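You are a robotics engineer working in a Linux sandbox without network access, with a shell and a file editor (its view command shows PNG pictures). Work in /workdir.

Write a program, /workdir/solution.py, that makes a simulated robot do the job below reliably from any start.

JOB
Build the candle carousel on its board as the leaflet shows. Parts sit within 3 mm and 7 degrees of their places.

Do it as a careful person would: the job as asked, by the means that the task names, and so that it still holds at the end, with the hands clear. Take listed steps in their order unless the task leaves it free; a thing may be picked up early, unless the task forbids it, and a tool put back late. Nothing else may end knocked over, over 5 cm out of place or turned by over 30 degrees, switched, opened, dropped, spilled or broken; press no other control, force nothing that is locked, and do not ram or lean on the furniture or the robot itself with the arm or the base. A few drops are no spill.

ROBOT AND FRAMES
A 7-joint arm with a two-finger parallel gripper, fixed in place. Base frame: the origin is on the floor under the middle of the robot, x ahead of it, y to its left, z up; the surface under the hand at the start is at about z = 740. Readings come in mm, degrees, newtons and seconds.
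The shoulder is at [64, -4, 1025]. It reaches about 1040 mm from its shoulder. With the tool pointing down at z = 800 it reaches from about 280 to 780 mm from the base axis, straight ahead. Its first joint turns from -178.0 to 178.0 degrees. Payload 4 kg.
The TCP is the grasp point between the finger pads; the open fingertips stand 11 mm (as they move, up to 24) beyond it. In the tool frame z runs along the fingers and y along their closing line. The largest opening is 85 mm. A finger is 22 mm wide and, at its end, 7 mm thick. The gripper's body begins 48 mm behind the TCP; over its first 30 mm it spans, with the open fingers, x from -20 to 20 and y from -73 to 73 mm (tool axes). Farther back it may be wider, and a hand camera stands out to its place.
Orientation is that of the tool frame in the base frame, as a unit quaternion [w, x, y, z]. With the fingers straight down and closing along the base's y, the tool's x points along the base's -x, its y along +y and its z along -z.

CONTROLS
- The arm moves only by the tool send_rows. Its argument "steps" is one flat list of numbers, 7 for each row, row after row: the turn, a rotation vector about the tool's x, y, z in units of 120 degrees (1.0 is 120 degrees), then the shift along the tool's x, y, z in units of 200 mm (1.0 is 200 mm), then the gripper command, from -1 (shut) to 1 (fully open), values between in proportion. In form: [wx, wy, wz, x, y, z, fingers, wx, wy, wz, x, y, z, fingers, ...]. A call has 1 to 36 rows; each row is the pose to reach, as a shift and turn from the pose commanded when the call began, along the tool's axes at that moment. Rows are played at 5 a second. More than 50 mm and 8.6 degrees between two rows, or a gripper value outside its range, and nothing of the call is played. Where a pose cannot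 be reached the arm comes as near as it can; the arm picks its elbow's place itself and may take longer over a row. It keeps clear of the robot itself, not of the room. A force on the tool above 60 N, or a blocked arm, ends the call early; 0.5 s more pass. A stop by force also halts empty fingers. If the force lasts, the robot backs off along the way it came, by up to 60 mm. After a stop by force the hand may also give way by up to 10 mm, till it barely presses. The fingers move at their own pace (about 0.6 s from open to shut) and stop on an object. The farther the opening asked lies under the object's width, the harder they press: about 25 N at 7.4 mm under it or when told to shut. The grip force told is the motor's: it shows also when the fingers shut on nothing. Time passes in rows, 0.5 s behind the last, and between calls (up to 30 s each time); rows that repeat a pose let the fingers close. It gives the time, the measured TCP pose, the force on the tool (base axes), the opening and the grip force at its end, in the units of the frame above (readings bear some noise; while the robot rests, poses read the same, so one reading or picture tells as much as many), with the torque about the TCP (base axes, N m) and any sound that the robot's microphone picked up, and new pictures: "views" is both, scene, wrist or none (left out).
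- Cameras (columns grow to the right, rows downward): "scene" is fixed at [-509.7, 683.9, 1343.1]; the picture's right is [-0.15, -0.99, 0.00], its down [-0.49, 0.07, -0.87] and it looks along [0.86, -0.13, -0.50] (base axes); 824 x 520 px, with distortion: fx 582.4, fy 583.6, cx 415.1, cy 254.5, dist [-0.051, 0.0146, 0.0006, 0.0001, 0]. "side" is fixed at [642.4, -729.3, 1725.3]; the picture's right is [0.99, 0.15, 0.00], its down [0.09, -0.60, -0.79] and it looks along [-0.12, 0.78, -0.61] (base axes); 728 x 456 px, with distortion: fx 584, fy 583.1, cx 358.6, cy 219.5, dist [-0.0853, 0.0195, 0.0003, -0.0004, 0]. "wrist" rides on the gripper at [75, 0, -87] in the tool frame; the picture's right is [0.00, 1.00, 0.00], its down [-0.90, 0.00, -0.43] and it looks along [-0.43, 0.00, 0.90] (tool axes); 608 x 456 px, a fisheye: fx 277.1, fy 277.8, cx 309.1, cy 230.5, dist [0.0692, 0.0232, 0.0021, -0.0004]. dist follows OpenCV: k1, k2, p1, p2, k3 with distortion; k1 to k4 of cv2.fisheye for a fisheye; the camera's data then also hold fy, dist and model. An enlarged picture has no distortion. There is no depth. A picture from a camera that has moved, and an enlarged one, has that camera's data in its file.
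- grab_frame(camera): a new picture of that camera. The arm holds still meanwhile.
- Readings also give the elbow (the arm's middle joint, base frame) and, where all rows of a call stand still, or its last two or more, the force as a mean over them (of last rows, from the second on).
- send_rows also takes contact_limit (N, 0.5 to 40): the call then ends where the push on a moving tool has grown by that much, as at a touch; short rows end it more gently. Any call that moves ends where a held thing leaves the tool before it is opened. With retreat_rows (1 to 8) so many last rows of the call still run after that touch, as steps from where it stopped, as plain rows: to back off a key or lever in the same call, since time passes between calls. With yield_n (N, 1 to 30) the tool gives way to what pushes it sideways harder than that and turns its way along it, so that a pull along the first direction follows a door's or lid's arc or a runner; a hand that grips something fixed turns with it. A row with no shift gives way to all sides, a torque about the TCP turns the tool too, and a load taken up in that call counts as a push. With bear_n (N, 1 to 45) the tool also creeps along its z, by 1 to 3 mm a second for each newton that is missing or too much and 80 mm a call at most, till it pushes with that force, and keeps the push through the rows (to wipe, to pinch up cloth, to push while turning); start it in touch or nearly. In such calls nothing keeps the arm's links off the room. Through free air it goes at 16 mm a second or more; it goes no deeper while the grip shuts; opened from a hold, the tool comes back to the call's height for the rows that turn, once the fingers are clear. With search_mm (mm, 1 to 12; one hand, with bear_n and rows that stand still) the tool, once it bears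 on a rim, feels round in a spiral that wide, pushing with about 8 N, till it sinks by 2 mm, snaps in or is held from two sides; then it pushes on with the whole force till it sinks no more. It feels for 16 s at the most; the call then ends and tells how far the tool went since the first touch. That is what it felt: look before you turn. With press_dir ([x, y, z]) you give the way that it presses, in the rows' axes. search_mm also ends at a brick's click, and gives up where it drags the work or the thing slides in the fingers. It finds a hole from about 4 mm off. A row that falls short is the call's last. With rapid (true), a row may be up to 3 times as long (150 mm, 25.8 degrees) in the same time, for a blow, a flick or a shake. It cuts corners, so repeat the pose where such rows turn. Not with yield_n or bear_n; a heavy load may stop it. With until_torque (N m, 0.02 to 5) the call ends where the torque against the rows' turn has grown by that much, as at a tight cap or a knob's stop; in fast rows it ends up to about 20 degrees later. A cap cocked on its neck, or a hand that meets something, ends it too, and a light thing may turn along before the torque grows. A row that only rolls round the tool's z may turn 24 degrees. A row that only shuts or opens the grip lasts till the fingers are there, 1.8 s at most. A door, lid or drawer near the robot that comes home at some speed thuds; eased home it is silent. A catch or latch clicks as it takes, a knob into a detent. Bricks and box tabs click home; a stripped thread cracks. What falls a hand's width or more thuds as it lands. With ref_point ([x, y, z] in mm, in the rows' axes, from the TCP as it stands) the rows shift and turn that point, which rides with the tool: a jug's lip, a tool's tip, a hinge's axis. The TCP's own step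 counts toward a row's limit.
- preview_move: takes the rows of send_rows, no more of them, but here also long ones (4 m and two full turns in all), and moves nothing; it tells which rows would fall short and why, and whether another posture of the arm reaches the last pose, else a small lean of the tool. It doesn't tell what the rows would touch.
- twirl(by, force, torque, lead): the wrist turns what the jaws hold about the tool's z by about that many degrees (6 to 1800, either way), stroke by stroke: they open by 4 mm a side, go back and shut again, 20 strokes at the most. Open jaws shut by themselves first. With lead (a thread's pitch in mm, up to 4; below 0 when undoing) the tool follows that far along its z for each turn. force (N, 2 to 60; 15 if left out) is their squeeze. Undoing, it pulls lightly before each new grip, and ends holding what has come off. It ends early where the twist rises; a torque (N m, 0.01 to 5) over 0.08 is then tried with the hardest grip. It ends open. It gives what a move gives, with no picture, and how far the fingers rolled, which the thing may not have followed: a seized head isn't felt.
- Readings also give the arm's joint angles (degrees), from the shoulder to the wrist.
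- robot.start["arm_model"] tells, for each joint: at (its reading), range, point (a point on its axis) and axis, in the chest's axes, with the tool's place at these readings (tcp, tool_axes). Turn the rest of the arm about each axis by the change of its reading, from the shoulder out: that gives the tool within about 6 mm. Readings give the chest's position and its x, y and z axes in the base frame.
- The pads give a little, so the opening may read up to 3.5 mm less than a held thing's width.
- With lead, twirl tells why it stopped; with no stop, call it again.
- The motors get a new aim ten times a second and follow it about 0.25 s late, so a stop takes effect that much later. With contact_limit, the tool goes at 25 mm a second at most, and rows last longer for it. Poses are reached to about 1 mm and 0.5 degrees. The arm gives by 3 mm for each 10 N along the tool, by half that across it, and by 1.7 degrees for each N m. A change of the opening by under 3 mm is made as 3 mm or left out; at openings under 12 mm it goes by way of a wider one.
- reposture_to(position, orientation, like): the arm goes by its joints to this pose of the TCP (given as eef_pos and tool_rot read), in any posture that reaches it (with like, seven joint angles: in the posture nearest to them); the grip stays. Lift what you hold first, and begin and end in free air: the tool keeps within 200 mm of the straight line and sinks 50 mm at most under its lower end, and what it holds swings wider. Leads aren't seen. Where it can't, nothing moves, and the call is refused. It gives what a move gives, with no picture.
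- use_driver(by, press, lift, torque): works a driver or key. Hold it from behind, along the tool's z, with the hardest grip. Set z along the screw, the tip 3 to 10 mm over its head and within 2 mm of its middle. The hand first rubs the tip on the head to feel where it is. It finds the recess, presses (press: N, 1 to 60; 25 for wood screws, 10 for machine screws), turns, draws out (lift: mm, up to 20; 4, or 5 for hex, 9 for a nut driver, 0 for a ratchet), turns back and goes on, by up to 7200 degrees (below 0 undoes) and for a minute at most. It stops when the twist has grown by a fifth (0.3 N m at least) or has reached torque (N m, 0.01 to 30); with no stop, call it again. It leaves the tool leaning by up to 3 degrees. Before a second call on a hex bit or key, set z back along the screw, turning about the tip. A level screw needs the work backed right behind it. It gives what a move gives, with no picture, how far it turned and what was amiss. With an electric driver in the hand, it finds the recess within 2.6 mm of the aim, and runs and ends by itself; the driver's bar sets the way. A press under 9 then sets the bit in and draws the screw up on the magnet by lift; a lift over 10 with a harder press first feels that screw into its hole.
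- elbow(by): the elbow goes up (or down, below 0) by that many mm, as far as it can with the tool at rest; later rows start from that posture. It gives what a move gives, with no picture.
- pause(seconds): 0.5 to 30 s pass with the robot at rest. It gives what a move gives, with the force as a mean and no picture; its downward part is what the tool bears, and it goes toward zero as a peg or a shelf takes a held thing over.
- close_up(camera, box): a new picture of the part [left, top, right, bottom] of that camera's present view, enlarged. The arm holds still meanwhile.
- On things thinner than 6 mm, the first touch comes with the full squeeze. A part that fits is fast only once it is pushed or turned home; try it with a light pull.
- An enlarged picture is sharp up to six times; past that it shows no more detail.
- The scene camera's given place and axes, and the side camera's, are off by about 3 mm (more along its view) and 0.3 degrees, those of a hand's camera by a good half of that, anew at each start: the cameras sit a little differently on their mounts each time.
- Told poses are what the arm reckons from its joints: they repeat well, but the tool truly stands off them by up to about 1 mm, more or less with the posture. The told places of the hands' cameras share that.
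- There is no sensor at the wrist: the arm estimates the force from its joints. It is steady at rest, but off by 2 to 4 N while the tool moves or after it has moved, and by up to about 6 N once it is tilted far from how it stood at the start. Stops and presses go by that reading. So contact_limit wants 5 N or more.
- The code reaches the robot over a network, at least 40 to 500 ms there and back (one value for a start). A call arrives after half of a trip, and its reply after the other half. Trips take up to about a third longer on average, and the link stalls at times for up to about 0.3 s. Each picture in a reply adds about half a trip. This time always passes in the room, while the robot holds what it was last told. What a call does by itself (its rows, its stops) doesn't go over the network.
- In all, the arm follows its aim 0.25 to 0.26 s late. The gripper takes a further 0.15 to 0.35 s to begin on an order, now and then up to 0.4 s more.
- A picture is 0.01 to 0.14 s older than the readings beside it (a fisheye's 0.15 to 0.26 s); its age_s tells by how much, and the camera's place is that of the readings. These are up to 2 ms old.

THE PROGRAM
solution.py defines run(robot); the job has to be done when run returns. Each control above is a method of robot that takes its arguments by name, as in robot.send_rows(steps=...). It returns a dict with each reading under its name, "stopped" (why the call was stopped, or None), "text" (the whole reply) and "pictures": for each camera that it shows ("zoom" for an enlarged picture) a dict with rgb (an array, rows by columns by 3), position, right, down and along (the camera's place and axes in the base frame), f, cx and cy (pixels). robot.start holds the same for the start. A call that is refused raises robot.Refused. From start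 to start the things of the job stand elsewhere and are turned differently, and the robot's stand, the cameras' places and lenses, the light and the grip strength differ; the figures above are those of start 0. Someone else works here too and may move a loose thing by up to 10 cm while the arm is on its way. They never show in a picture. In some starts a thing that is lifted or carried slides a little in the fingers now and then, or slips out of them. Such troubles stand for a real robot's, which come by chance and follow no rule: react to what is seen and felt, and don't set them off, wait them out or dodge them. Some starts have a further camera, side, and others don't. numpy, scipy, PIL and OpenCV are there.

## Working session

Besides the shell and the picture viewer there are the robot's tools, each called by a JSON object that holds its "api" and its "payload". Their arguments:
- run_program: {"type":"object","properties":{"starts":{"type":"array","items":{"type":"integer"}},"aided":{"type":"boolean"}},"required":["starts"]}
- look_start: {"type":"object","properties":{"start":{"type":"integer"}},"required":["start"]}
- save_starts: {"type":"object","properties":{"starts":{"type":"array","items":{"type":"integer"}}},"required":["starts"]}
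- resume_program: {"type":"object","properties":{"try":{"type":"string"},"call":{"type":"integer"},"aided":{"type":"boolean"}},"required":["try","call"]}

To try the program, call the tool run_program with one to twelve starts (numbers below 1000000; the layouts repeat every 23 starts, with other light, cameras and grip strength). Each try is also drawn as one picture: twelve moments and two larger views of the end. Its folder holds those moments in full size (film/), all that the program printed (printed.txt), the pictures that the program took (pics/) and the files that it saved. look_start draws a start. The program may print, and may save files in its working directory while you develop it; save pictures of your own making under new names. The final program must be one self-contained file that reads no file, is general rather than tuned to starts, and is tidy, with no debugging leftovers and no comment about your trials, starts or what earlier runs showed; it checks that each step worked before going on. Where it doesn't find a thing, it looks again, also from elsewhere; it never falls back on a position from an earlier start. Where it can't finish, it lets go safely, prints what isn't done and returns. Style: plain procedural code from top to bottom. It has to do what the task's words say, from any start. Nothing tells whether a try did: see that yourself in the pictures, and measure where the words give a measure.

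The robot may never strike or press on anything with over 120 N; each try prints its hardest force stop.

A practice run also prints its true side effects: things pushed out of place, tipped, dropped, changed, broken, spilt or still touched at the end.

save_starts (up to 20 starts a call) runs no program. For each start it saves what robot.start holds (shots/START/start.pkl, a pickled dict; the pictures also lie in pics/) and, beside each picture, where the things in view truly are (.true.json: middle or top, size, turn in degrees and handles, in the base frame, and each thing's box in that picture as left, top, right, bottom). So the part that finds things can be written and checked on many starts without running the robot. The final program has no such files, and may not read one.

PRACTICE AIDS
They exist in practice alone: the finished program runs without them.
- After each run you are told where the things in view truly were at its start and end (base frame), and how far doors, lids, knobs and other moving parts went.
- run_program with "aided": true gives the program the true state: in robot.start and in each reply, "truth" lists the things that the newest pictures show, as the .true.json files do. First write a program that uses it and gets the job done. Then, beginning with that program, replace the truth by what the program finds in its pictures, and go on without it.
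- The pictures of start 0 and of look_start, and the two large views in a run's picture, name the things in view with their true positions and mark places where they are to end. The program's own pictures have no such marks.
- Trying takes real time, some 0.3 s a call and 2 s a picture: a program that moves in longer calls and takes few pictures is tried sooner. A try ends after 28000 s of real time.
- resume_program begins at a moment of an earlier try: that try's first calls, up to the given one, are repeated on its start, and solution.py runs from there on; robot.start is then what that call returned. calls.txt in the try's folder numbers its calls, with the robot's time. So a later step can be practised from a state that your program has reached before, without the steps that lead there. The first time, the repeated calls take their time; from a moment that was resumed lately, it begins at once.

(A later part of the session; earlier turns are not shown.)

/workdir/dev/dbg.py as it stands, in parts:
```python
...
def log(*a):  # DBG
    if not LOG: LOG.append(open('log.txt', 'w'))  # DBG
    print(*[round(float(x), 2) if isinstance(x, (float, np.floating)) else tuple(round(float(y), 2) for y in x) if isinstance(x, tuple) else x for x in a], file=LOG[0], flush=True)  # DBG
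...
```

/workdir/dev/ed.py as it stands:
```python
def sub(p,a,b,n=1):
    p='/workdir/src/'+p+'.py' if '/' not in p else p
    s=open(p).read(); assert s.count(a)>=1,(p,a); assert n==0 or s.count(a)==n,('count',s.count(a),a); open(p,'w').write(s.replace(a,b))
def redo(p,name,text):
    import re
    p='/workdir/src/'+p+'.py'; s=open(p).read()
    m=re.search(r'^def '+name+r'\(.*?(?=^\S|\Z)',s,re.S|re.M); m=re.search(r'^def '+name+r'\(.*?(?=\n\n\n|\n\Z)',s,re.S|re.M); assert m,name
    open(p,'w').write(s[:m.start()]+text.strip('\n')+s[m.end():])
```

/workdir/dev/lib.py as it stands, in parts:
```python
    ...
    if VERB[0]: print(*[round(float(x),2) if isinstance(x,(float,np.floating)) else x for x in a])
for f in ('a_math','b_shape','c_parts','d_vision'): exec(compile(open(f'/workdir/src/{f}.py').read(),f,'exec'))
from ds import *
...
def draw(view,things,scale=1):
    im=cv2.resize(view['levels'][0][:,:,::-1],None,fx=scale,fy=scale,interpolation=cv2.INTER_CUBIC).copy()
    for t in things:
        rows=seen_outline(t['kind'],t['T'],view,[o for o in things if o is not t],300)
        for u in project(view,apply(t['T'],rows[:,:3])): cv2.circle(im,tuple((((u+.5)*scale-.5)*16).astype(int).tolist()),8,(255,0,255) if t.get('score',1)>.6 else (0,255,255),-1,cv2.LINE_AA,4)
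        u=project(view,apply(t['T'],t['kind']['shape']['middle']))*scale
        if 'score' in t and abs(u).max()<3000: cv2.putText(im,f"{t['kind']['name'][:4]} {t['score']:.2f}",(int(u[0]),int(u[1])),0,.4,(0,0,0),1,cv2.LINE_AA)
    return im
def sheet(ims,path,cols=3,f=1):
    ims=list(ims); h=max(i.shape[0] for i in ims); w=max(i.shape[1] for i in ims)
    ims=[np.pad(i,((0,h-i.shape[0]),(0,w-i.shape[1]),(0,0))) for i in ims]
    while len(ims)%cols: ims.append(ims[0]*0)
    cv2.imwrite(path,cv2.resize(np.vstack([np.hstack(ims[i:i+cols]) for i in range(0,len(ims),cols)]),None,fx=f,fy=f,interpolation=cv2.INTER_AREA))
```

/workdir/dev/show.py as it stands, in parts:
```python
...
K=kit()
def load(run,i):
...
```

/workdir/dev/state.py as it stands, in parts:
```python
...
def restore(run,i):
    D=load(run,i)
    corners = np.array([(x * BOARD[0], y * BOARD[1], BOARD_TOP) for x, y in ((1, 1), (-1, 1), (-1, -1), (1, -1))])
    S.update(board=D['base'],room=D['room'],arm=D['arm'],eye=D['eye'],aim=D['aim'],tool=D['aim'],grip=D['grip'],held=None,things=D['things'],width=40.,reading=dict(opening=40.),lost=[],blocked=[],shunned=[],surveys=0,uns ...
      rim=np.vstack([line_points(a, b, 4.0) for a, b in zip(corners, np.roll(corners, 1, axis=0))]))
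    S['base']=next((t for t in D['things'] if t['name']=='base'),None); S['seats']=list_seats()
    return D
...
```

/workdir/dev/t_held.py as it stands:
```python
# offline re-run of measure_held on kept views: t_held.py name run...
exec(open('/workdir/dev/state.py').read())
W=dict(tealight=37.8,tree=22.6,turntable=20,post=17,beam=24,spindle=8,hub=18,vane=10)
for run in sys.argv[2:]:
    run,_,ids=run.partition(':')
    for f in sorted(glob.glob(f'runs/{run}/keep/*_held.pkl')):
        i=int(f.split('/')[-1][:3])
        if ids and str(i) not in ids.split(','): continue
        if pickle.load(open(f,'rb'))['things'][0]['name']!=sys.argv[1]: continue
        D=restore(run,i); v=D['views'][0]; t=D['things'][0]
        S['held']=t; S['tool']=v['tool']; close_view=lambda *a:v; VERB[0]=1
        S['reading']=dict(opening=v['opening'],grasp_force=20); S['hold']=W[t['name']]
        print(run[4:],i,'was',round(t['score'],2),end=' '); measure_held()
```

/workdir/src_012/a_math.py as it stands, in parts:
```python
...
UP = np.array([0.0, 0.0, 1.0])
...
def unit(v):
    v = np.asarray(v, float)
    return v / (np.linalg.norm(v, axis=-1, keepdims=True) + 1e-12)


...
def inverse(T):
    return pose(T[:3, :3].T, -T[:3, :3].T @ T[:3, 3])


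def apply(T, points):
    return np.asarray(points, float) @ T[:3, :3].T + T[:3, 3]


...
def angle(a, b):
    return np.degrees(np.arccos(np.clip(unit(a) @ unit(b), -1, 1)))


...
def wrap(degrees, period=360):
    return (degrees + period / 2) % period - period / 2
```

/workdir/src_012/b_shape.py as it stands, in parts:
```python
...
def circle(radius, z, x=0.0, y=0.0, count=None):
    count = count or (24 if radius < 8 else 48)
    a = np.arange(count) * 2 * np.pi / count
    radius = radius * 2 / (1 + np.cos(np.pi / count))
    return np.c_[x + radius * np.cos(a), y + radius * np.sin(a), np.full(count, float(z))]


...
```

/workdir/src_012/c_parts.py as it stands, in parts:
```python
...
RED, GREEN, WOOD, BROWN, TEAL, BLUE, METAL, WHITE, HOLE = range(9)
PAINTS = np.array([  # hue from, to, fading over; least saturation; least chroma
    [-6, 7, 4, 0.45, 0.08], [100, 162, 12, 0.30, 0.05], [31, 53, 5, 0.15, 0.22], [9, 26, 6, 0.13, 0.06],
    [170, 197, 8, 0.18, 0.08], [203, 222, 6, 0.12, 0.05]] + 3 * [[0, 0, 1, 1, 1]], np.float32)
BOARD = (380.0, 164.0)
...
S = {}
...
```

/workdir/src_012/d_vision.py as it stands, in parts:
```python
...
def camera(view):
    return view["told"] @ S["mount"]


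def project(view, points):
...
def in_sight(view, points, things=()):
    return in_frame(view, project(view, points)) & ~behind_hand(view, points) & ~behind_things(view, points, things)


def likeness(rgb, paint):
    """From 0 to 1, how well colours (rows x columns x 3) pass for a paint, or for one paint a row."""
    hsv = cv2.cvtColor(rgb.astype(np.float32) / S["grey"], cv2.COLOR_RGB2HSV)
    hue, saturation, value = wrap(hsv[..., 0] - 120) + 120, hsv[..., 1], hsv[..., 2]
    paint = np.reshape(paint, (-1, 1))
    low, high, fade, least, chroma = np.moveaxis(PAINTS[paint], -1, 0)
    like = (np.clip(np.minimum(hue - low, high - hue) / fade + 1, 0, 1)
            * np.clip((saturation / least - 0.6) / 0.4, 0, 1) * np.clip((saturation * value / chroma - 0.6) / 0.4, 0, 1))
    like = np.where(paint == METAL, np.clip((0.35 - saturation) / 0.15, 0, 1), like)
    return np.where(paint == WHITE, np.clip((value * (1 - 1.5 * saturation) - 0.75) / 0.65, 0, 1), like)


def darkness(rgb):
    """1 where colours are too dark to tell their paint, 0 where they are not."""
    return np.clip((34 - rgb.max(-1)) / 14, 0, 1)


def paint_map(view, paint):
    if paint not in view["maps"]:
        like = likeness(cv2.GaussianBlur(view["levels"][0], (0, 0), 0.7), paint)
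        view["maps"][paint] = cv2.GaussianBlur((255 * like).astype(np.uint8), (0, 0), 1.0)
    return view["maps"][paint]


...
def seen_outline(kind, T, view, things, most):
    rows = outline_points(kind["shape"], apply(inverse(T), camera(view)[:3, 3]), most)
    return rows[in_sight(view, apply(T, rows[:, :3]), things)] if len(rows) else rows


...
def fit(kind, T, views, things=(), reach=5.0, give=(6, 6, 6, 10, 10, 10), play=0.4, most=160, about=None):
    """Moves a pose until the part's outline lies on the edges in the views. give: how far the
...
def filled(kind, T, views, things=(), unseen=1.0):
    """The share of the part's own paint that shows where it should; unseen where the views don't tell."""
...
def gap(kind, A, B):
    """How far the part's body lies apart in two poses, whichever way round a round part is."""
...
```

View /workdir/v/s.png

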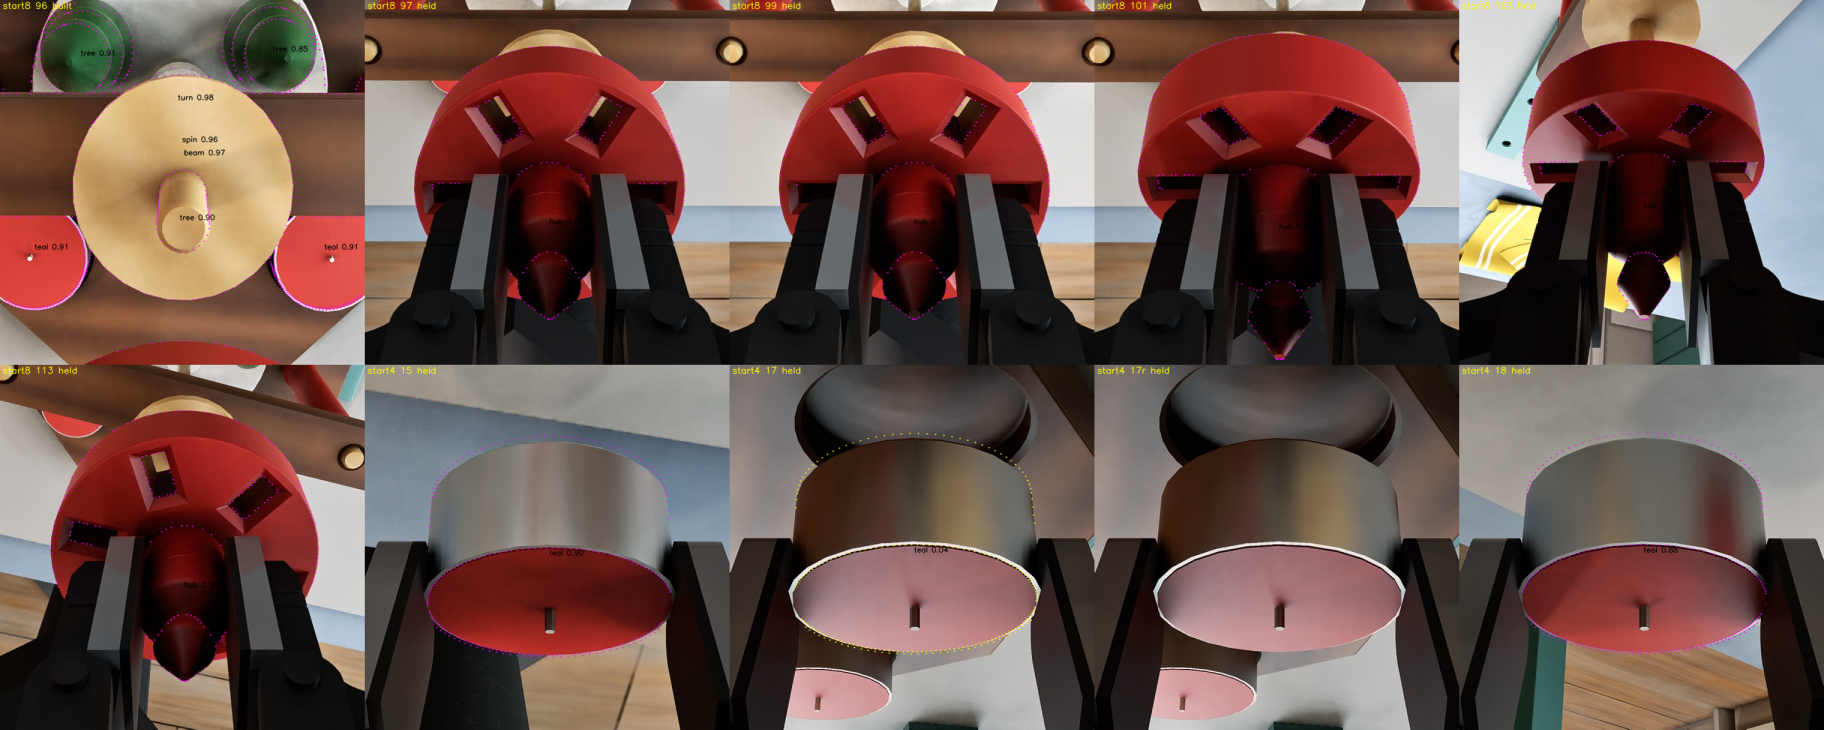

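```bash
cd /workdir
cat > /tmp/aim.py <<'E'
import glob,re,numpy as np
np.set_printoptions(suppress=True,precision=2,linewidth=200)
seq=[]
for f in glob.glob('/workdir/runs/01[012]_start*/log.txt'):
    L=[l for l in open(f) if 'aim error' in l or 'lined up' in l or l.startswith('insert')]
    for i,l in enumerate(L):
        if l.startswith('insert') and 'spindle' not in l and i>6 and 'lined' in L[i-2] and 'lined' in L[i-4]:
            g=lambda s:[float(x) for x in re.search(r'\[(.*?)\]',s).group(1).split()][:2]
            h=float(re.search(r'height (\S+)',l).group(1))
            seq.append((l.split()[1],h,g(L[i-6]),g(L[i-5]),g(L[i-3]),g(L[i-1]),g(L[i-4]),g(L[i-2])))
A=np.array([s[2:] for s in seq]); print(A.shape)
print('std raw hover,l1,l2,final; resid l1,l2',A.std((0,2)),A.mean(0))
for a,b in((0,1),(1,2),(0,2),(2,3),(1,3)): print(a,b,np.corrcoef(A[:,a].ravel(),A[:,b].ravel())[0,1])
for n in set(s[0] for s in seq): print(n,len([s for s in seq if s[0]==n]),[round(s[1],1) for s in seq if s[0]==n and s[1]>2])
E
python /tmp/aim.py; cat dev/state.py; python dev/t_held.py vane 012_start6:131,133 012_start0:276,277,151,162
```

```text
(309, 6, 2)
std raw hover,l1,l2,final; resid l1,l2 [0.49 0.5  0.55 0.63 0.41 0.42] [[-0.01 -0.06]
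 [ 0.08 -0.03]
 [ 0.06 -0.03]
 [ 0.36  0.18]
 [ 0.12  0.04]
 [-0.    0.01]]
0 1 0.6900721677079968
1 2 0.7294896638237417
0 2 0.630943482160088
2 3 0.6424342470543126
1 3 0.6304285263551812
post 35 [12.8]
tree 55 [4.2, 5.4]
vane 86 [8.8, 21.9, 8.8, 3.8, 14.3, 12.4, 12.3, 12.9, 12.5, 12.0, 11.1, 11.8, 11.2, 11.9, 11.7, 12.0, 12.2, 5.6, 12.2, 12.3, 4.1, 13.3]
tealight 72 []
beam 21 [7.6, 7.6, 7.7, 7.6]
turntable 18 []
hub 22 [26.6, 21.6, 2.0, 26.5, 20.0, 26.8, 26.6, 26.6, 26.7]
exec(open('/workdir/dev/show.py').read().split("if __name__")[0])
for f in ('e_arm','f_plan','g_look','h_act'): exec(compile(open(f'/workdir/src/{f}.py').read(),f,'exec'))
exec(open('/workdir/dev/why.py').read())
def keep(*a): pass
def restore(run,i):
    D=load(run,i)
    corners = np.array([(x * BOARD[0], y * BOARD[1], BOARD_TOP) for x, y in ((1, 1), (-1, 1), (-1, -1), (1, -1))])
    S.update(board=D['base'],room=D['room'],arm=D['arm'],eye=D['eye'],aim=D['aim'],tool=D['aim'],grip=D['grip'],held=None,things=D['things'],width=40.,reading=dict(opening=40.),lost=[],blocked=[],shunned=[],surveys=0,unsure=False,
      rim=np.vstack([line_points(a, b, 4.0) for a, b in zip(corners, np.roll(corners, 1, axis=0))]))
    S['base']=next((t for t in D['things'] if t['name']=='base'),None); S['seats']=list_seats()
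    return D
def reseat(tol=12):
    """assigns the restored seated things to seats (by nearest pose)"""
    for t in S['things']:
        if t['name']=='base' : t['seat']=None
    for seat in S['seats']:
        if carrier(seat) is None: continue
        g=goal_of(seat); c=[t for t in S['things'] if t['kind'] is seat['kind'] and t['seat'] is None and np.linalg.norm(t['T'][:3,3]-g[:3,3])<tol]
        if c: seat['thing']=c[0]; c[0]['seat']=seat
start6 131 was 0.82 held vane score 0.82 (0,) tip moved [-0.04  0.26  0.51] [-1.93  0.01 -0.14]
start6 133 was 0.58 held vane score 0.59 (10,) tip moved [-11.58   0.38   4.82] [ -0.04 -40.05   0.24]
start0 151 was 0.73 held vane score 0.66 (3,) tip moved [2.67 0.24 4.05] [-0.64  0.86  1.21]
start0 162 was 0.7 held vane score 0.69 (8,) tip moved [-7.84 -0.04 -4.33] [ -0.22 -18.67  -0.02]
start0 276 was 0.27 held vane score 0.24 (2,) tip moved [-1.98  0.29  4.95] [0.19 3.18 0.3 ]
start0 277 was 0.48 held vane score 0.49 (1,) tip moved [-0.47  0.31 -0.77] [0.06 1.9  0.02]
```

```bash
cd /workdir && cat > /tmp/h.py <<'E'
exec(open('/workdir/dev/state.py').read())
ims=[]
for a in sys.argv[1:]:
    run,i,j=a.split(':'); G=restore(run,j); tG=inverse(G['views'][0]['told']@inverse(S['eye']))@G['things'][0]['T']
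    D=restore(run,i); v=D['views'][0]; kind=D['things'][0]['kind']; tool=v['told']@inverse(S['eye'])
    own=dict(v,tool=tool); T=tool@tG
    T2,share=fit(kind,T,[own],(),3.0,(0.15,1,1.5,1.5,1.5,1.5),0.05); T3,s3=fit(kind,T2,[own],(),1.0,(.4,.4,.8,1,1.5,1),0.05)
    print(a,share,s3,filled(kind,T3,[own]),len(seen_outline(kind,T3,own,(),160)),gap(kind,T,T3))
    ims+=[draw(v,[dict(kind=kind,T=T3,score=s3)]),cv2.cvtColor(paint_map(v,kind['paint']),cv2.COLOR_GRAY2RGB)]
sheet(ims,'/workdir/v/s.png',4,0.75)
E
python /tmp/h.py 012_start6:133:131 012_start0:276:277 012_start0:277:277 012_start0:151:152
```

```text
012_start6:133:131 0.48299095560075983 0.47962024650815577 0.9123465483538522 36 0.14435335894979226
012_start0:276:277 0.6628597814206475 0.6589466052650494 0.8174255486992188 138 1.183374206290212
012_start0:277:277 0.8562147272917612 0.8895693713297324 0.9768423827551354 139 2.1732529063614634
012_start0:151:152 0.917680497623255 0.9175708875565223 0.8087178755691293 160 0.660906611819501
```

View /workdir/v/s.png

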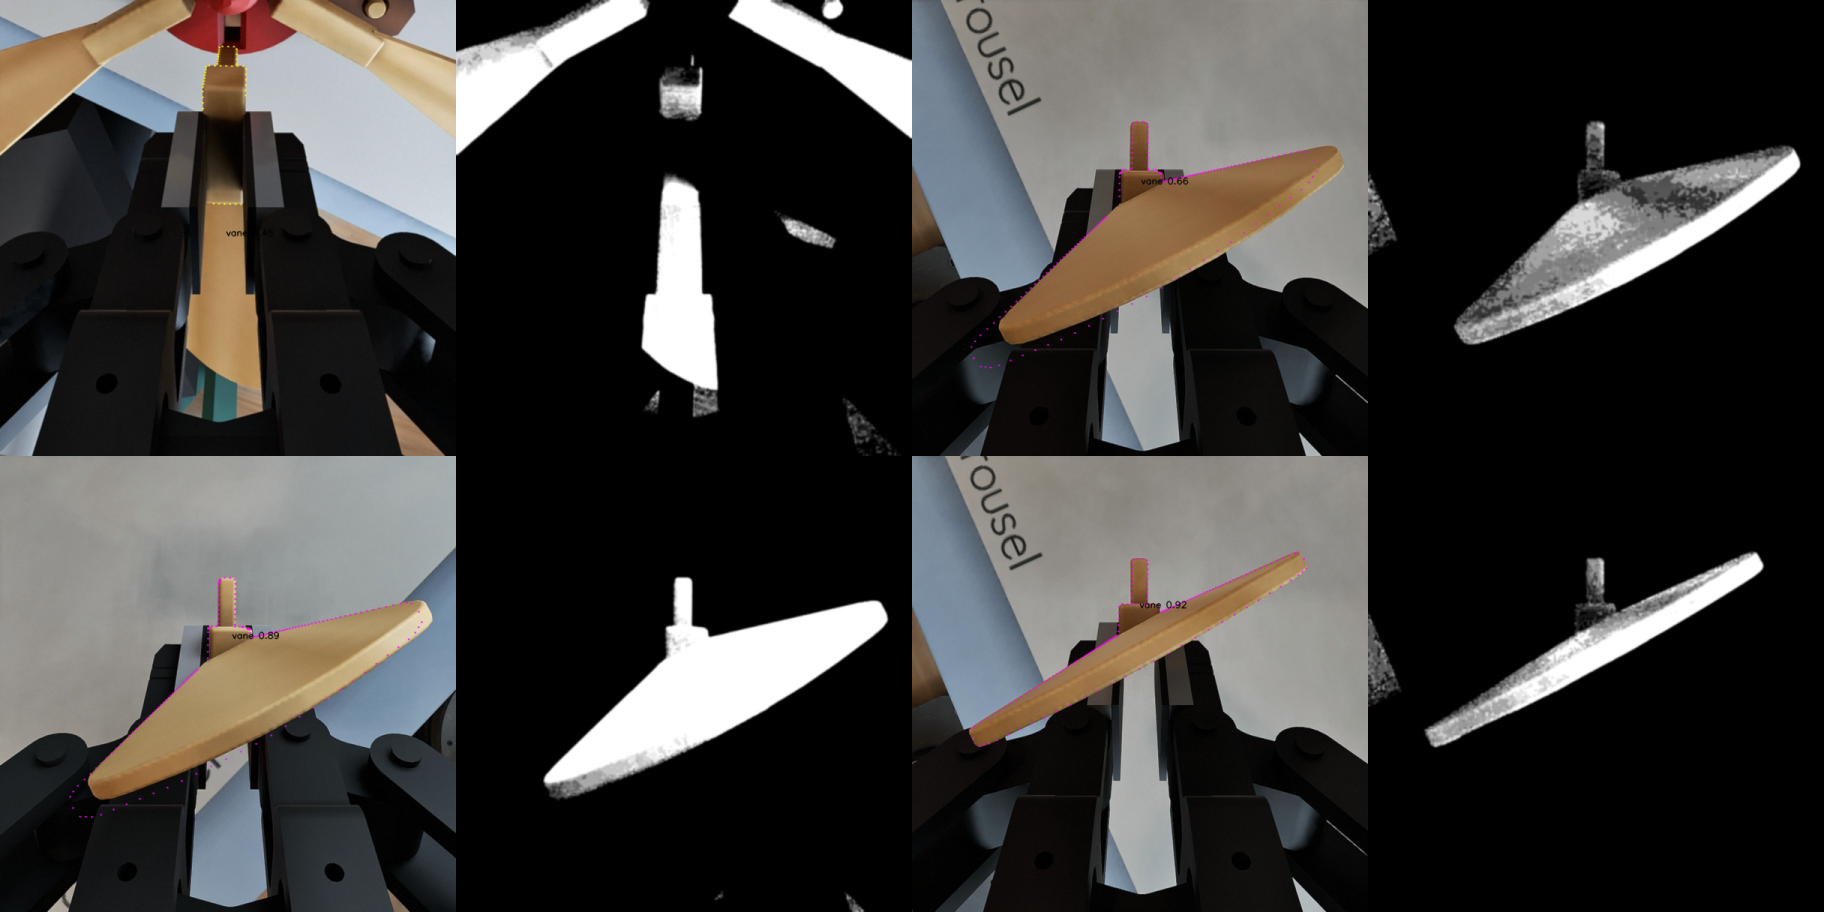

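```bash
cd /workdir && cat > dev/colours.py <<'E'
exec(open('/workdir/dev/state.py').read())
out={}
for f in sorted(glob.glob('runs/01[12]_start*/keep/*.pkl')):
    tag=f.split('_')[-1][:-4]
    if tag not in('held','inspect','last','seated','built'): continue
    run=f.split('/')[1]; D=load(run,f.split('/')[-1][:3]); t=D['things'][-1]
    if t['score']<(0.6 if tag=='seated' else 0.8): continue
    k=t['kind']; skin=k['shape']['skin']; skin=skin[np.random.default_rng(0).permutation(len(skin))[:250]]
    for v in D['views']:
        if tag=='held': v=dict(v,tool=v['told']@inverse(D['eye']))
        X=apply(t['T'],skin[:,:3]); ok=(np.einsum('ij,ij->i',skin[:,3:6]@t['T'][:3,:3].T,unit(camera(v)[:3,3]-X))>0.4)&in_sight(v,X,D['things'])
        p=project(v,X[ok]).round().astype(int); im=cv2.medianBlur(v['levels'][0],3)
        for c,pa in zip(im[p[:,1],p[:,0]],skin[ok,6]): out.setdefault((k['name'],int(pa)),[]).append(np.r_[c,S['grey']])
pickle.dump({k:np.array(v,np.float32) for k,v in out.items()},open('/tmp/col.pkl','wb'))
E
time python dev/colours.py; cat > /tmp/c2.py <<'E'
exec(open('/workdir/dev/state.py').read())
C=pickle.load(open('/tmp/col.pkl','rb')); ims=[]
for key in [('vane',2),('spindle',2),('base',3),('beam',3),('tealight',0),('hub',0),('post',0),('tree',1)]:
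    A=C[key]; S['grey']=np.float32([180]*3); rgb=A[:,:3]/A[:,3:]*180
    hsv=cv2.cvtColor((rgb/180)[None].astype(np.float32),cv2.COLOR_RGB2HSV)[0]; h=wrap(hsv[:,0]-120)+120
    like=likeness(rgb[None],key[1])[0]; print(key,len(A),'like<.5',(like<.5).mean().round(3),'not dark',((like<.5)&(darkness(rgb)<.3)).mean().round(3))
    im=np.full((600,450,3),255,np.uint8); h0=90 if key[1]==1 else -20
    for off,val,sc in((0,hsv[:,1],300),(300,hsv[:,2],200)):
        for hh,vv,c in zip(h[:20000],val[:20000],rgb[:20000]): cv2.circle(im,(int((hh-h0)*5),int(off+300-vv*sc)),1,tuple(int(min(x,235)) for x in c),-1)
    for g in range(h0,h0+90,10): cv2.line(im,((g-h0)*5,0),((g-h0)*5,600),(0,0,255),1); cv2.putText(im,str(g),((g-h0)*5,310),0,.4,(0,0,0))
    for y in (75,150,225,300,400,500): cv2.line(im,(0,y),(450,y),(0,160,0),1)
    cv2.putText(im,key[0],(300,20),0,.7,(0,0,0)); ims.append(im)
sheet(ims,'/workdir/v/s.png',4,1)
E
python /tmp/c2.py
```

```text
('vane', 2) 70641 like<.5 0.071 not dark 0.067
('spindle', 2) 8666 like<.5 0.114 not dark 0.097
('base', 3) 8326 like<.5 0.077 not dark 0.057
('beam', 3) 11556 like<.5 0.062 not dark 0.051
('tealight', 0) 33598 like<.5 0.041 not dark 0.041
('hub', 0) 20850 like<.5 0.079 not dark 0.055
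('post', 0) 9365 like<.5 0.009 not dark 0.006
('tree', 1) 23517 like<.5 0.063 not dark 0.027
real	0m48.600s
user	0m46.414s
sys	0m1.039s
```

View /workdir/v/s.png

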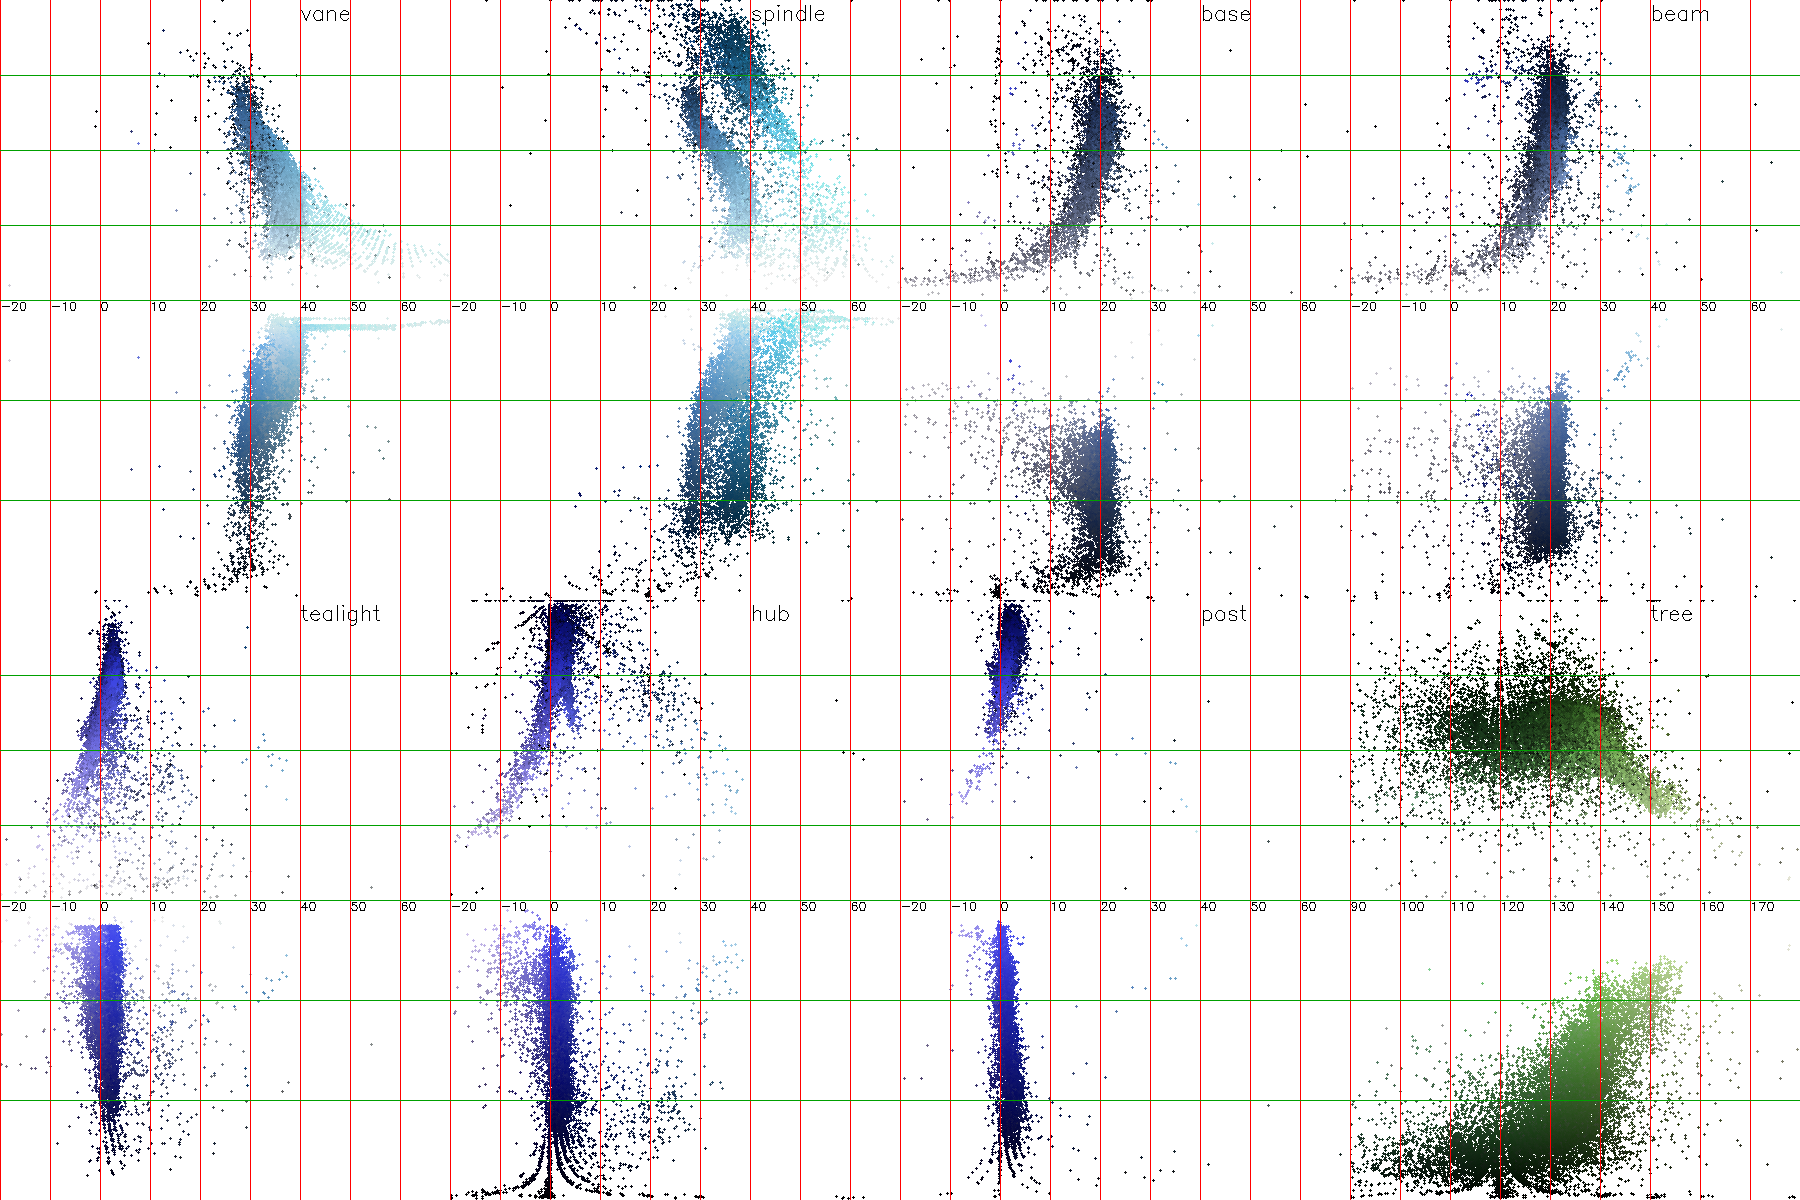

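```bash
cd /workdir && python - <<'E'
exec(open('dev/ed.py').read())
sub('c_parts','''PAINTS = np.array([  # hue from, to, fading over; least saturation; least chroma
    [-6, 7, 4, 0.45, 0.08], [100, 162, 12, 0.30, 0.05], [31, 53, 5, 0.15, 0.22], [9, 26, 6, 0.13, 0.06],
    [170, 197, 8, 0.18, 0.08], [203, 222, 6, 0.12, 0.05]] + 3 * [[0, 0, 1, 1, 1]], np.float32)''','''PAINTS = np.array([  # hue from, to, fading over; its drift with saturation; least saturation; least chroma
    [-8, 6, 4, 20, 0.30, 0.08], [100, 162, 12, 0, 0.30, 0.05], [28, 57, 3, -15, 0.15, 0.20],
    [8, 25, 4, 0, 0.13, 0.06], [170, 197, 8, 0, 0.18, 0.08], [203, 222, 6, 0, 0.12, 0.05]]
    + 3 * [[0, 0, 1, 0, 1, 1]], np.float32)''')
sub('d_vision','''    low, high, fade, least, chroma = np.moveaxis(PAINTS[paint], -1, 0)
''','''    low, high, fade, drift, least, chroma = np.moveaxis(PAINTS[paint], -1, 0)
    hue = hue - drift * (saturation - 0.6)
''')
E
python /tmp/c2.py; python dev/t_held.py vane 012_start6:131,133 012_start0:276,277,151,162;  python dev/t_held.py tealight 012_start4:17
cat > /tmp/r.py <<'E'
exec(open('/workdir/dev/state.py').read())
for n,k in K.items():
    if 'holds' not in k: continue
    c=k['shape']['corners']-k['weight']
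    for r in k['rests']:
        P=apply(r,c); h=-P[:,2].min(); foot=P[P[:,2]<-h+0.15,:2]
        try: m=-ConvexHull(foot).equations[:,2].max()
        except Exception: m=0
        print(n,'up',r[2,:3],'tilt',round(angle(r[2,:3],UP)),'h',round(h,1),'margin',round(m,1),'tip angle',round(np.degrees(np.arctan2(m,h)),1))
E
python /tmp/r.py; grep -h -A400 "^laid vane" runs/01[12]*/log.txt | grep "^laid vane\|^inspect vane" | grep -A1 "^laid" | grep inspect | cut -c1-110
```

```text
('vane', 2) 70641 like<.5 0.061 not dark 0.057
('spindle', 2) 8666 like<.5 0.053 not dark 0.036
('base', 3) 8326 like<.5 0.079 not dark 0.058
('beam', 3) 11556 like<.5 0.066 not dark 0.055
('tealight', 0) 33598 like<.5 0.035 not dark 0.035
('hub', 0) 20850 like<.5 0.059 not dark 0.034
('post', 0) 9365 like<.5 0.007 not dark 0.004
('tree', 1) 23517 like<.5 0.063 not dark 0.027
start6 131 was 0.82 held vane score 0.88 (0,) tip moved [-0.04  0.28  0.5 ] [-2.    0.03 -0.18]
start6 133 was 0.58 held vane score 0.69 (0,) tip moved [-0.07 -0.   -0.06] [ 0.31 -0.2   0.04]
start0 151 was 0.73 held vane score 0.81 (3,) tip moved [2.59 0.1  3.35] [-0.9   0.7   1.22]
start0 162 was 0.7 held vane score 0.69 (8,) tip moved [-7.83 -0.04 -4.32] [ -0.17 -18.65  -0.05]
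start0 276 was 0.27 held vane score 0.32 (0,) tip moved [ 0.27 -0.04 -0.19] [1.89 0.93 1.24]
start0 277 was 0.48 held vane score 0.47 (1,) tip moved [-0.43  0.32 -0.59] [0.11 1.95 0.06]
start4 17 was 0.04 held tealight score 0.7 (0,) tip moved [-0.    0.03  0.02] [0.   0.02 0.  ]
hub up [1. 0. 0.] tilt 90 h 29.7 margin 0 tip angle 0.0
hub up [ 0.78  0.   -0.63] tilt 129 h 26.9 margin 0.1 tip angle 0.3
hub up [-0. -0.  1.] tilt 0 h 10.0 margin 29.7 tip angle 71.4
post up [1. 0. 0.] tilt 90 h 8.9 margin 1.2 tip angle 7.4
post up [-0. -0.  1.] tilt 0 h 70.0 margin 4.2 tip angle 3.4
post up [ 0.  0. -1.] tilt 180 h 72.0 margin 3.2 tip angle 2.5
tealight up [1. 0. 0.] tilt 90 h 18.9 margin 0 tip angle 0.0
tealight up [-0. -0.  1.] tilt 0 h 9.0 margin 18.9 tip angle 64.5
tealight up [ 0.  0. -1.] tilt 180 h 9.0 margin 18.9 tip angle 64.5
tree up [-0. -0.  1.] tilt 0 h 34.0 margin 2.2 tip angle 3.7
tree up [ 0.99  0.   -0.11] tilt 96 h 11.8 margin 1.5 tip angle 7.4
turntable up [1. 0. 0.] tilt 90 h 45.7 margin 0 tip angle 0.0
turntable up [ 0.53  0.   -0.85] tilt 148 h 28.3 margin 1.1 tip angle 2.3
turntable up [-0. -0.  1.] tilt 0 h 20.0 margin 7.0 tip angle 19.3
turntable up [ 0.  0. -1.] tilt 180 h 27.0 margin 10.0 tip angle 20.3
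beam up [1. 0. 0.] tilt 90 h 81.7 margin 5.5 tip angle 3.9
beam up [0. 1. 0.] tilt 90 h 12.0 margin 5.5 tip angle 24.6
beam up [-0. -0.  1.] tilt 0 h 5.5 margin 12.0 tip angle 65.4
spindle up [0.99 0.   0.11] tilt 83 h 13.3 margin 0.3 tip angle 1.1
vane up [1. 0. 0.] tilt 90 h 43.0 margin 4.9 tip angle 6.5
vane up [0.14 0.97 0.2 ] tilt 79 h 11.7 margin -4.2 tip angle -19.7
vane up [ 0.13 -0.86 -0.5 ] tilt 120 h 13.3 margin -2.0 tip angle -8.5
vane up [ 0.1  -0.97  0.2 ] tilt 79 h 10.0 margin 3.5 tip angle 19.3
vane up [0.   0.52 0.85] tilt 31 h 17.0 margin -0.6 tip angle -2.0
vane up [-0.    0.21 -0.98] tilt 168 h 7.9 margin -0.2 tip angle -1.7
vane up [ 0.   -0.88  0.48] tilt 61 h 10.6 margin -0.2 tip angle -1.3
vane up [-0.07  0.41 -0.91] tilt 155 h 7.6 margin -1.2 tip angle -8.9
vane up [-0.13 -0.64  0.76] tilt 41 h 10.9 margin 0.4 tip angle 2.0
inspect vane [-124.76   82.92   -1.15] tilt 2.44 score 0.94 0.95 moved 1.12
inspect vane [-124.78   83.38   -0.88] tilt 2.43 score 0.72 0.84 moved 1.87
inspect vane [-327.91  -81.7   -10.79] tilt 126.28 score 0.06 0.16 moved 50.09
inspect vane [-323.09  -84.87  -11.25] tilt 35.88 score 0.88 0.89 moved 3.0
inspect vane [-216.33   83.66   -1.34] tilt 1.73 score 0.97 0.98 moved 1.2
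inspect vane [-329.43  -66.54   -5.02] tilt 71.13 score 0.03 0.09 moved 21.1
inspect vane [-199.45  -91.6    -6.16] tilt 88.43 score 0.95 0.96 moved 37.66
inspect vane [-196.11 -126.82  -10.91] tilt 35.96 score 0.9 0.9 moved 2.86
inspect vane [-198.69  -95.72   -1.22] tilt 75.82 score 0.02 0.09 moved 15.33
inspect vane [-195.48 -125.7    36.91] tilt 89.92 score 0.9 0.85 moved 0.96
inspect vane [-195.94 -126.59   36.38] tilt 90.02 score 0.93 0.94 moved 1.06
inspect vane [-185.23 -108.5    -3.73] tilt 9.82 score 0.0 0.04 moved 15.94
inspect vane [-195.31 -125.33   36.55] tilt 89.81 score 0.84 0.85 moved 1.03
inspect vane [-197.26 -126.9    36.35] tilt 90.02 score 0.87 0.89 moved 2.3
inspect vane [-309.46   82.27   -1.18] tilt 2.21 score 0.95 0.96 moved 1.06
inspect vane [-237.21 -128.78   -7.77] tilt 80.26 score 0.91 0.93 moved 12.23
inspect vane [-238.04 -126.44  -11.2 ] tilt 35.24 score 0.89 0.92 moved 3.48
inspect vane [-278.97  -95.88   -6.26] tilt 80.5 score 0.89 0.9 moved 12.48
inspect vane [-293.75  -96.96  -10.78] tilt 35.16 score 0.94 0.94 moved 3.71
inspect vane [-171.31   79.86   -1.44] tilt 2.15 score 0.95 0.95 moved 3.79
```

```bash
cd /workdir && cat > /tmp/r.py <<'E'
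exec(open('/workdir/dev/state.py').read())
k=K['vane']; c=k['shape']['corners']-k['weight']
row=[]
for roll in range(-180,180,10):
    hs=[(-(c@np.array([np.sin(p),np.cos(p)*np.sin(np.radians(roll)),np.cos(p)*np.cos(np.radians(roll))])).min(),np.degrees(p)) for p in np.radians(np.arange(-25,25,.5))]
    row.append((roll,round(float(min(hs)[0]),1),int(min(hs)[1])))
print(row)
for f in sorted(glob.glob('runs/0[01][129]_start*/keep/*_inspect.pkl')):
    D=pickle.load(open(f,'rb')); t=D['things'][-1]
    if t['name']=='vane' and t['score']>.7 and angle(t['T'][:3,2],UP)>5:
        u=t['T'][2,:3]; print(f[5:24],'roll',round(np.degrees(np.arctan2(u[1],u[2]))),'pitch',round(np.degrees(np.arcsin(u[0]))),end=' | ')
import json
print()
R=[]
for s in range(20):
    for t in json.load(open(glob.glob(f'shots/{s}/pics/*scene.true.json')[0])):
        if 'vane' in str(t.get('name')): R.append(t)
print(R[0])
E
python /tmp/r.py
```

```text
[(-180, 9.2, 3), (-170, 10.7, 4), (-160, 12.0, 5), (-150, 13.0, 6), (-140, 13.6, 6), (-130, 13.8, 7), (-120, 13.4, 7), (-110, 12.9, 8), (-100, 12.0, 8), (-90, 10.7, 7), (-80, 10.2, 6), (-70, 10.5, 3), (-60, 10.7, 0), (-50, 11.0, -4), (-40, 11.0, -7), (-30, 11.3, -10), (-20, 12.5, -9), (-10, 14.2, -8), (0, 15.3, -6), (10, 16.5, -4), (20, 17.1, -2), (30, 17.3, 0), (40, 16.9, 1), (50, 16.0, 3), (60, 14.8, 5), (70, 13.4, 6), (80, 11.6, 8), (90, 10.7, 7), (100, 10.5, 6), (110, 10.1, 4), (120, 9.3, 2), (130, 8.3, 0), (140, 8.0, -3), (150, 7.6, -5), (160, 7.8, -2), (170, 8.1, 0)]
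011_start0/keep/102 roll -15 pitch -1 | 011_start0/keep/120 roll -81 pitch 6 | 011_start0/keep/125 roll -35 pitch -9 | 011_start1/keep/170 roll -80 pitch 6 | 011_start1/keep/174 roll -35 pitch -9 | 011_start1/keep/194 roll -80 pitch 6 | 011_start11/keep/10 roll -26 pitch -14 | 011_start11/keep/11 roll -80 pitch 5 | 011_start5/keep/147 roll 168 pitch 0 | 011_start5/keep/152 roll 88 pitch 8 | 011_start5/keep/153 roll 168 pitch 0 | 012_start0/keep/128 roll -81 pitch 6 | 012_start0/keep/132 roll -35 pitch -9 | 012_start0/keep/139 roll -17 pitch -1 | 012_start0/keep/145 roll 168 pitch 0 | 012_start0/keep/149 roll 9 pitch 90 | 012_start0/keep/153 roll -102 pitch 90 | 012_start0/keep/270 roll 153 pitch -5 | 012_start0/keep/274 roll 47 pitch 90 | 012_start0/keep/278 roll -98 pitch 90 | 012_start2/keep/118 roll -32 pitch -14 | 012_start3/keep/128 roll -80 pitch 6 | 012_start3/keep/139 roll -35 pitch -9 | 012_start4/keep/130 roll -80 pitch 6 | 012_start4/keep/134 roll -80 pitch 6 | 012_start4/keep/138 roll -34 pitch -9 | 012_start6/keep/107 roll -80 pitch 6 | 012_start6/keep/111 roll -80 pitch 6 | 012_start6/keep/115 roll -34 pitch -9 | 012_start8/keep/151 roll -34 pitch -9 | 012_start9/keep/143 roll 178 pitch 0 | 012_start9/keep/170 roll -80 pitch 6 | Traceback (most recent call last):
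  File "/tmp/r.py", line 17, in <module>
    if 'vane' in str(t.get('name')): R.append(t)
                     ^^^^^
AttributeError: 'str' object has no attribute 'get'
```

```bash
cd /workdir && awk '/kept 119/{f=1} f' runs/012_start9/log.txt | grep -v "^   kept\|   try" | head -24 | cut -c1-230; python dev/show.py 012_start9 119 121 f=0.7 c=5
```

```text
plan vane 3.36 (0.48, 2.65, 0.22) spare 10.0 tilts 12.75 0.21 tcp in part [ 8.    0.   30.65]
travel [340.65 571.38 889.91] [352.84 566.37 842.22] 917.22 [ 68.01  60.2    0.    46.41  11.49  79.57 -25.79]
reading 877.2 [353.9  566.99 842.1 ] [-0.6, 1.5, -0.2] 19.8 0.1 [69.5, 60.2, 4.3, 46.4, 7.9, 79.5, -24.2] None []
   aim error [ 1.1  0.6 -0.1] 0.19 20 {}
last look vane painted 0.98 share 0.92 moved 0.24
reading 879.0 [354.1  564.69 834.1 ] [0.0, 1.6, 0.5] 19.8 0.0 [69.5, 60.3, 4.3, 47.7, 8.0, 78.1, -24.4] None []
   aim error [ 1.2  0.1 -0.5] 0.38 2 {}
reading 881.7 [359.4  559.79 798.5 ] [0.6, 1.5, 0.1] 19.8 0.0 [69.0, 62.1, 4.3, 50.6, 8.1, 73.3, -24.7] None []
   aim error [ 1.3  0.8 -0.4] 0.57 10 {'contact_limit': 10}
reading 883.5 [359.3  559.79 799.  ] [0.6, 0.4, 0.3] 10.2 36.9 [68.8, 62.0, 4.1, 50.6, 8.0, 73.3, -24.2] None []
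   aim error [1.2 0.8 0.1] 0.21 3 {}
reading 885.5 [358.9  559.29 827.6 ] [-0.2, 1.4, -0.1] 0.0 29.8 [68.7, 59.9, 4.0, 49.9, 8.0, 75.9, -23.7] stopped in row 7: the held thing left the tool; the commanded pose is now the measured one ['stopped in row 7: the held thin
   aim error [ 0.8  0.3 -1.3] 0.14 9 {}
TROUBLE the vane has slipped out of the fingers
reading 887.1 [358.8  559.09 827.2 ] [0.4, 1.6, 0.3] 40.0 0.0 [68.7, 59.9, 4.0, 49.8, 8.0, 76.0, -23.7] None []
   aim error [ 0.7  0.1 -0.4] 0.15 2 {}
travel [358.06 558.96 827.61] [331.54 578.7  945.65] 877.61 [ 71.62  53.83   0.    41.29  14.29  88.36 -11.44]
reading 890.5 [332.2  578.99 945.6 ] [-0.8, 0.2, 0.0] 40.0 0.0 [72.5, 53.4, 2.3, 42.2, 12.7, 87.5, -11.0] None []
   aim error [ 0.7  0.3 -0.1] 0.32 12 {'views': 'wrist'}
travel [331.54 578.7  945.65] [378.06 566.11 953.65] 945.65 [ 56.24  48.68   0.    49.38  -9.3   78.31 -75.05]
reading 894.9 [379.1  566.49 952.9 ] [0.1, -0.2, -0.7] 40.0 0.1 [58.9, 48.7, 7.0, 49.4, -14.8, 79.1, -72.3] None []
   aim error [ 1.   0.4 -0.7] 0.21 17 {'views': 'wrist'}
travel [378.06 566.11 953.65] [237.43 549.25 879.33] 904.33 [  92.21   41.44    0.     95.42   58.41   49.23 -135.44]
reading 899.0 [238.2  549.29 878.9 ] [0.6, 1.1, 0.3] 40.0 0.0 [113.5, 44.9, 34.7, 96.5, 28.4, 35.0, -113.3] None []
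```

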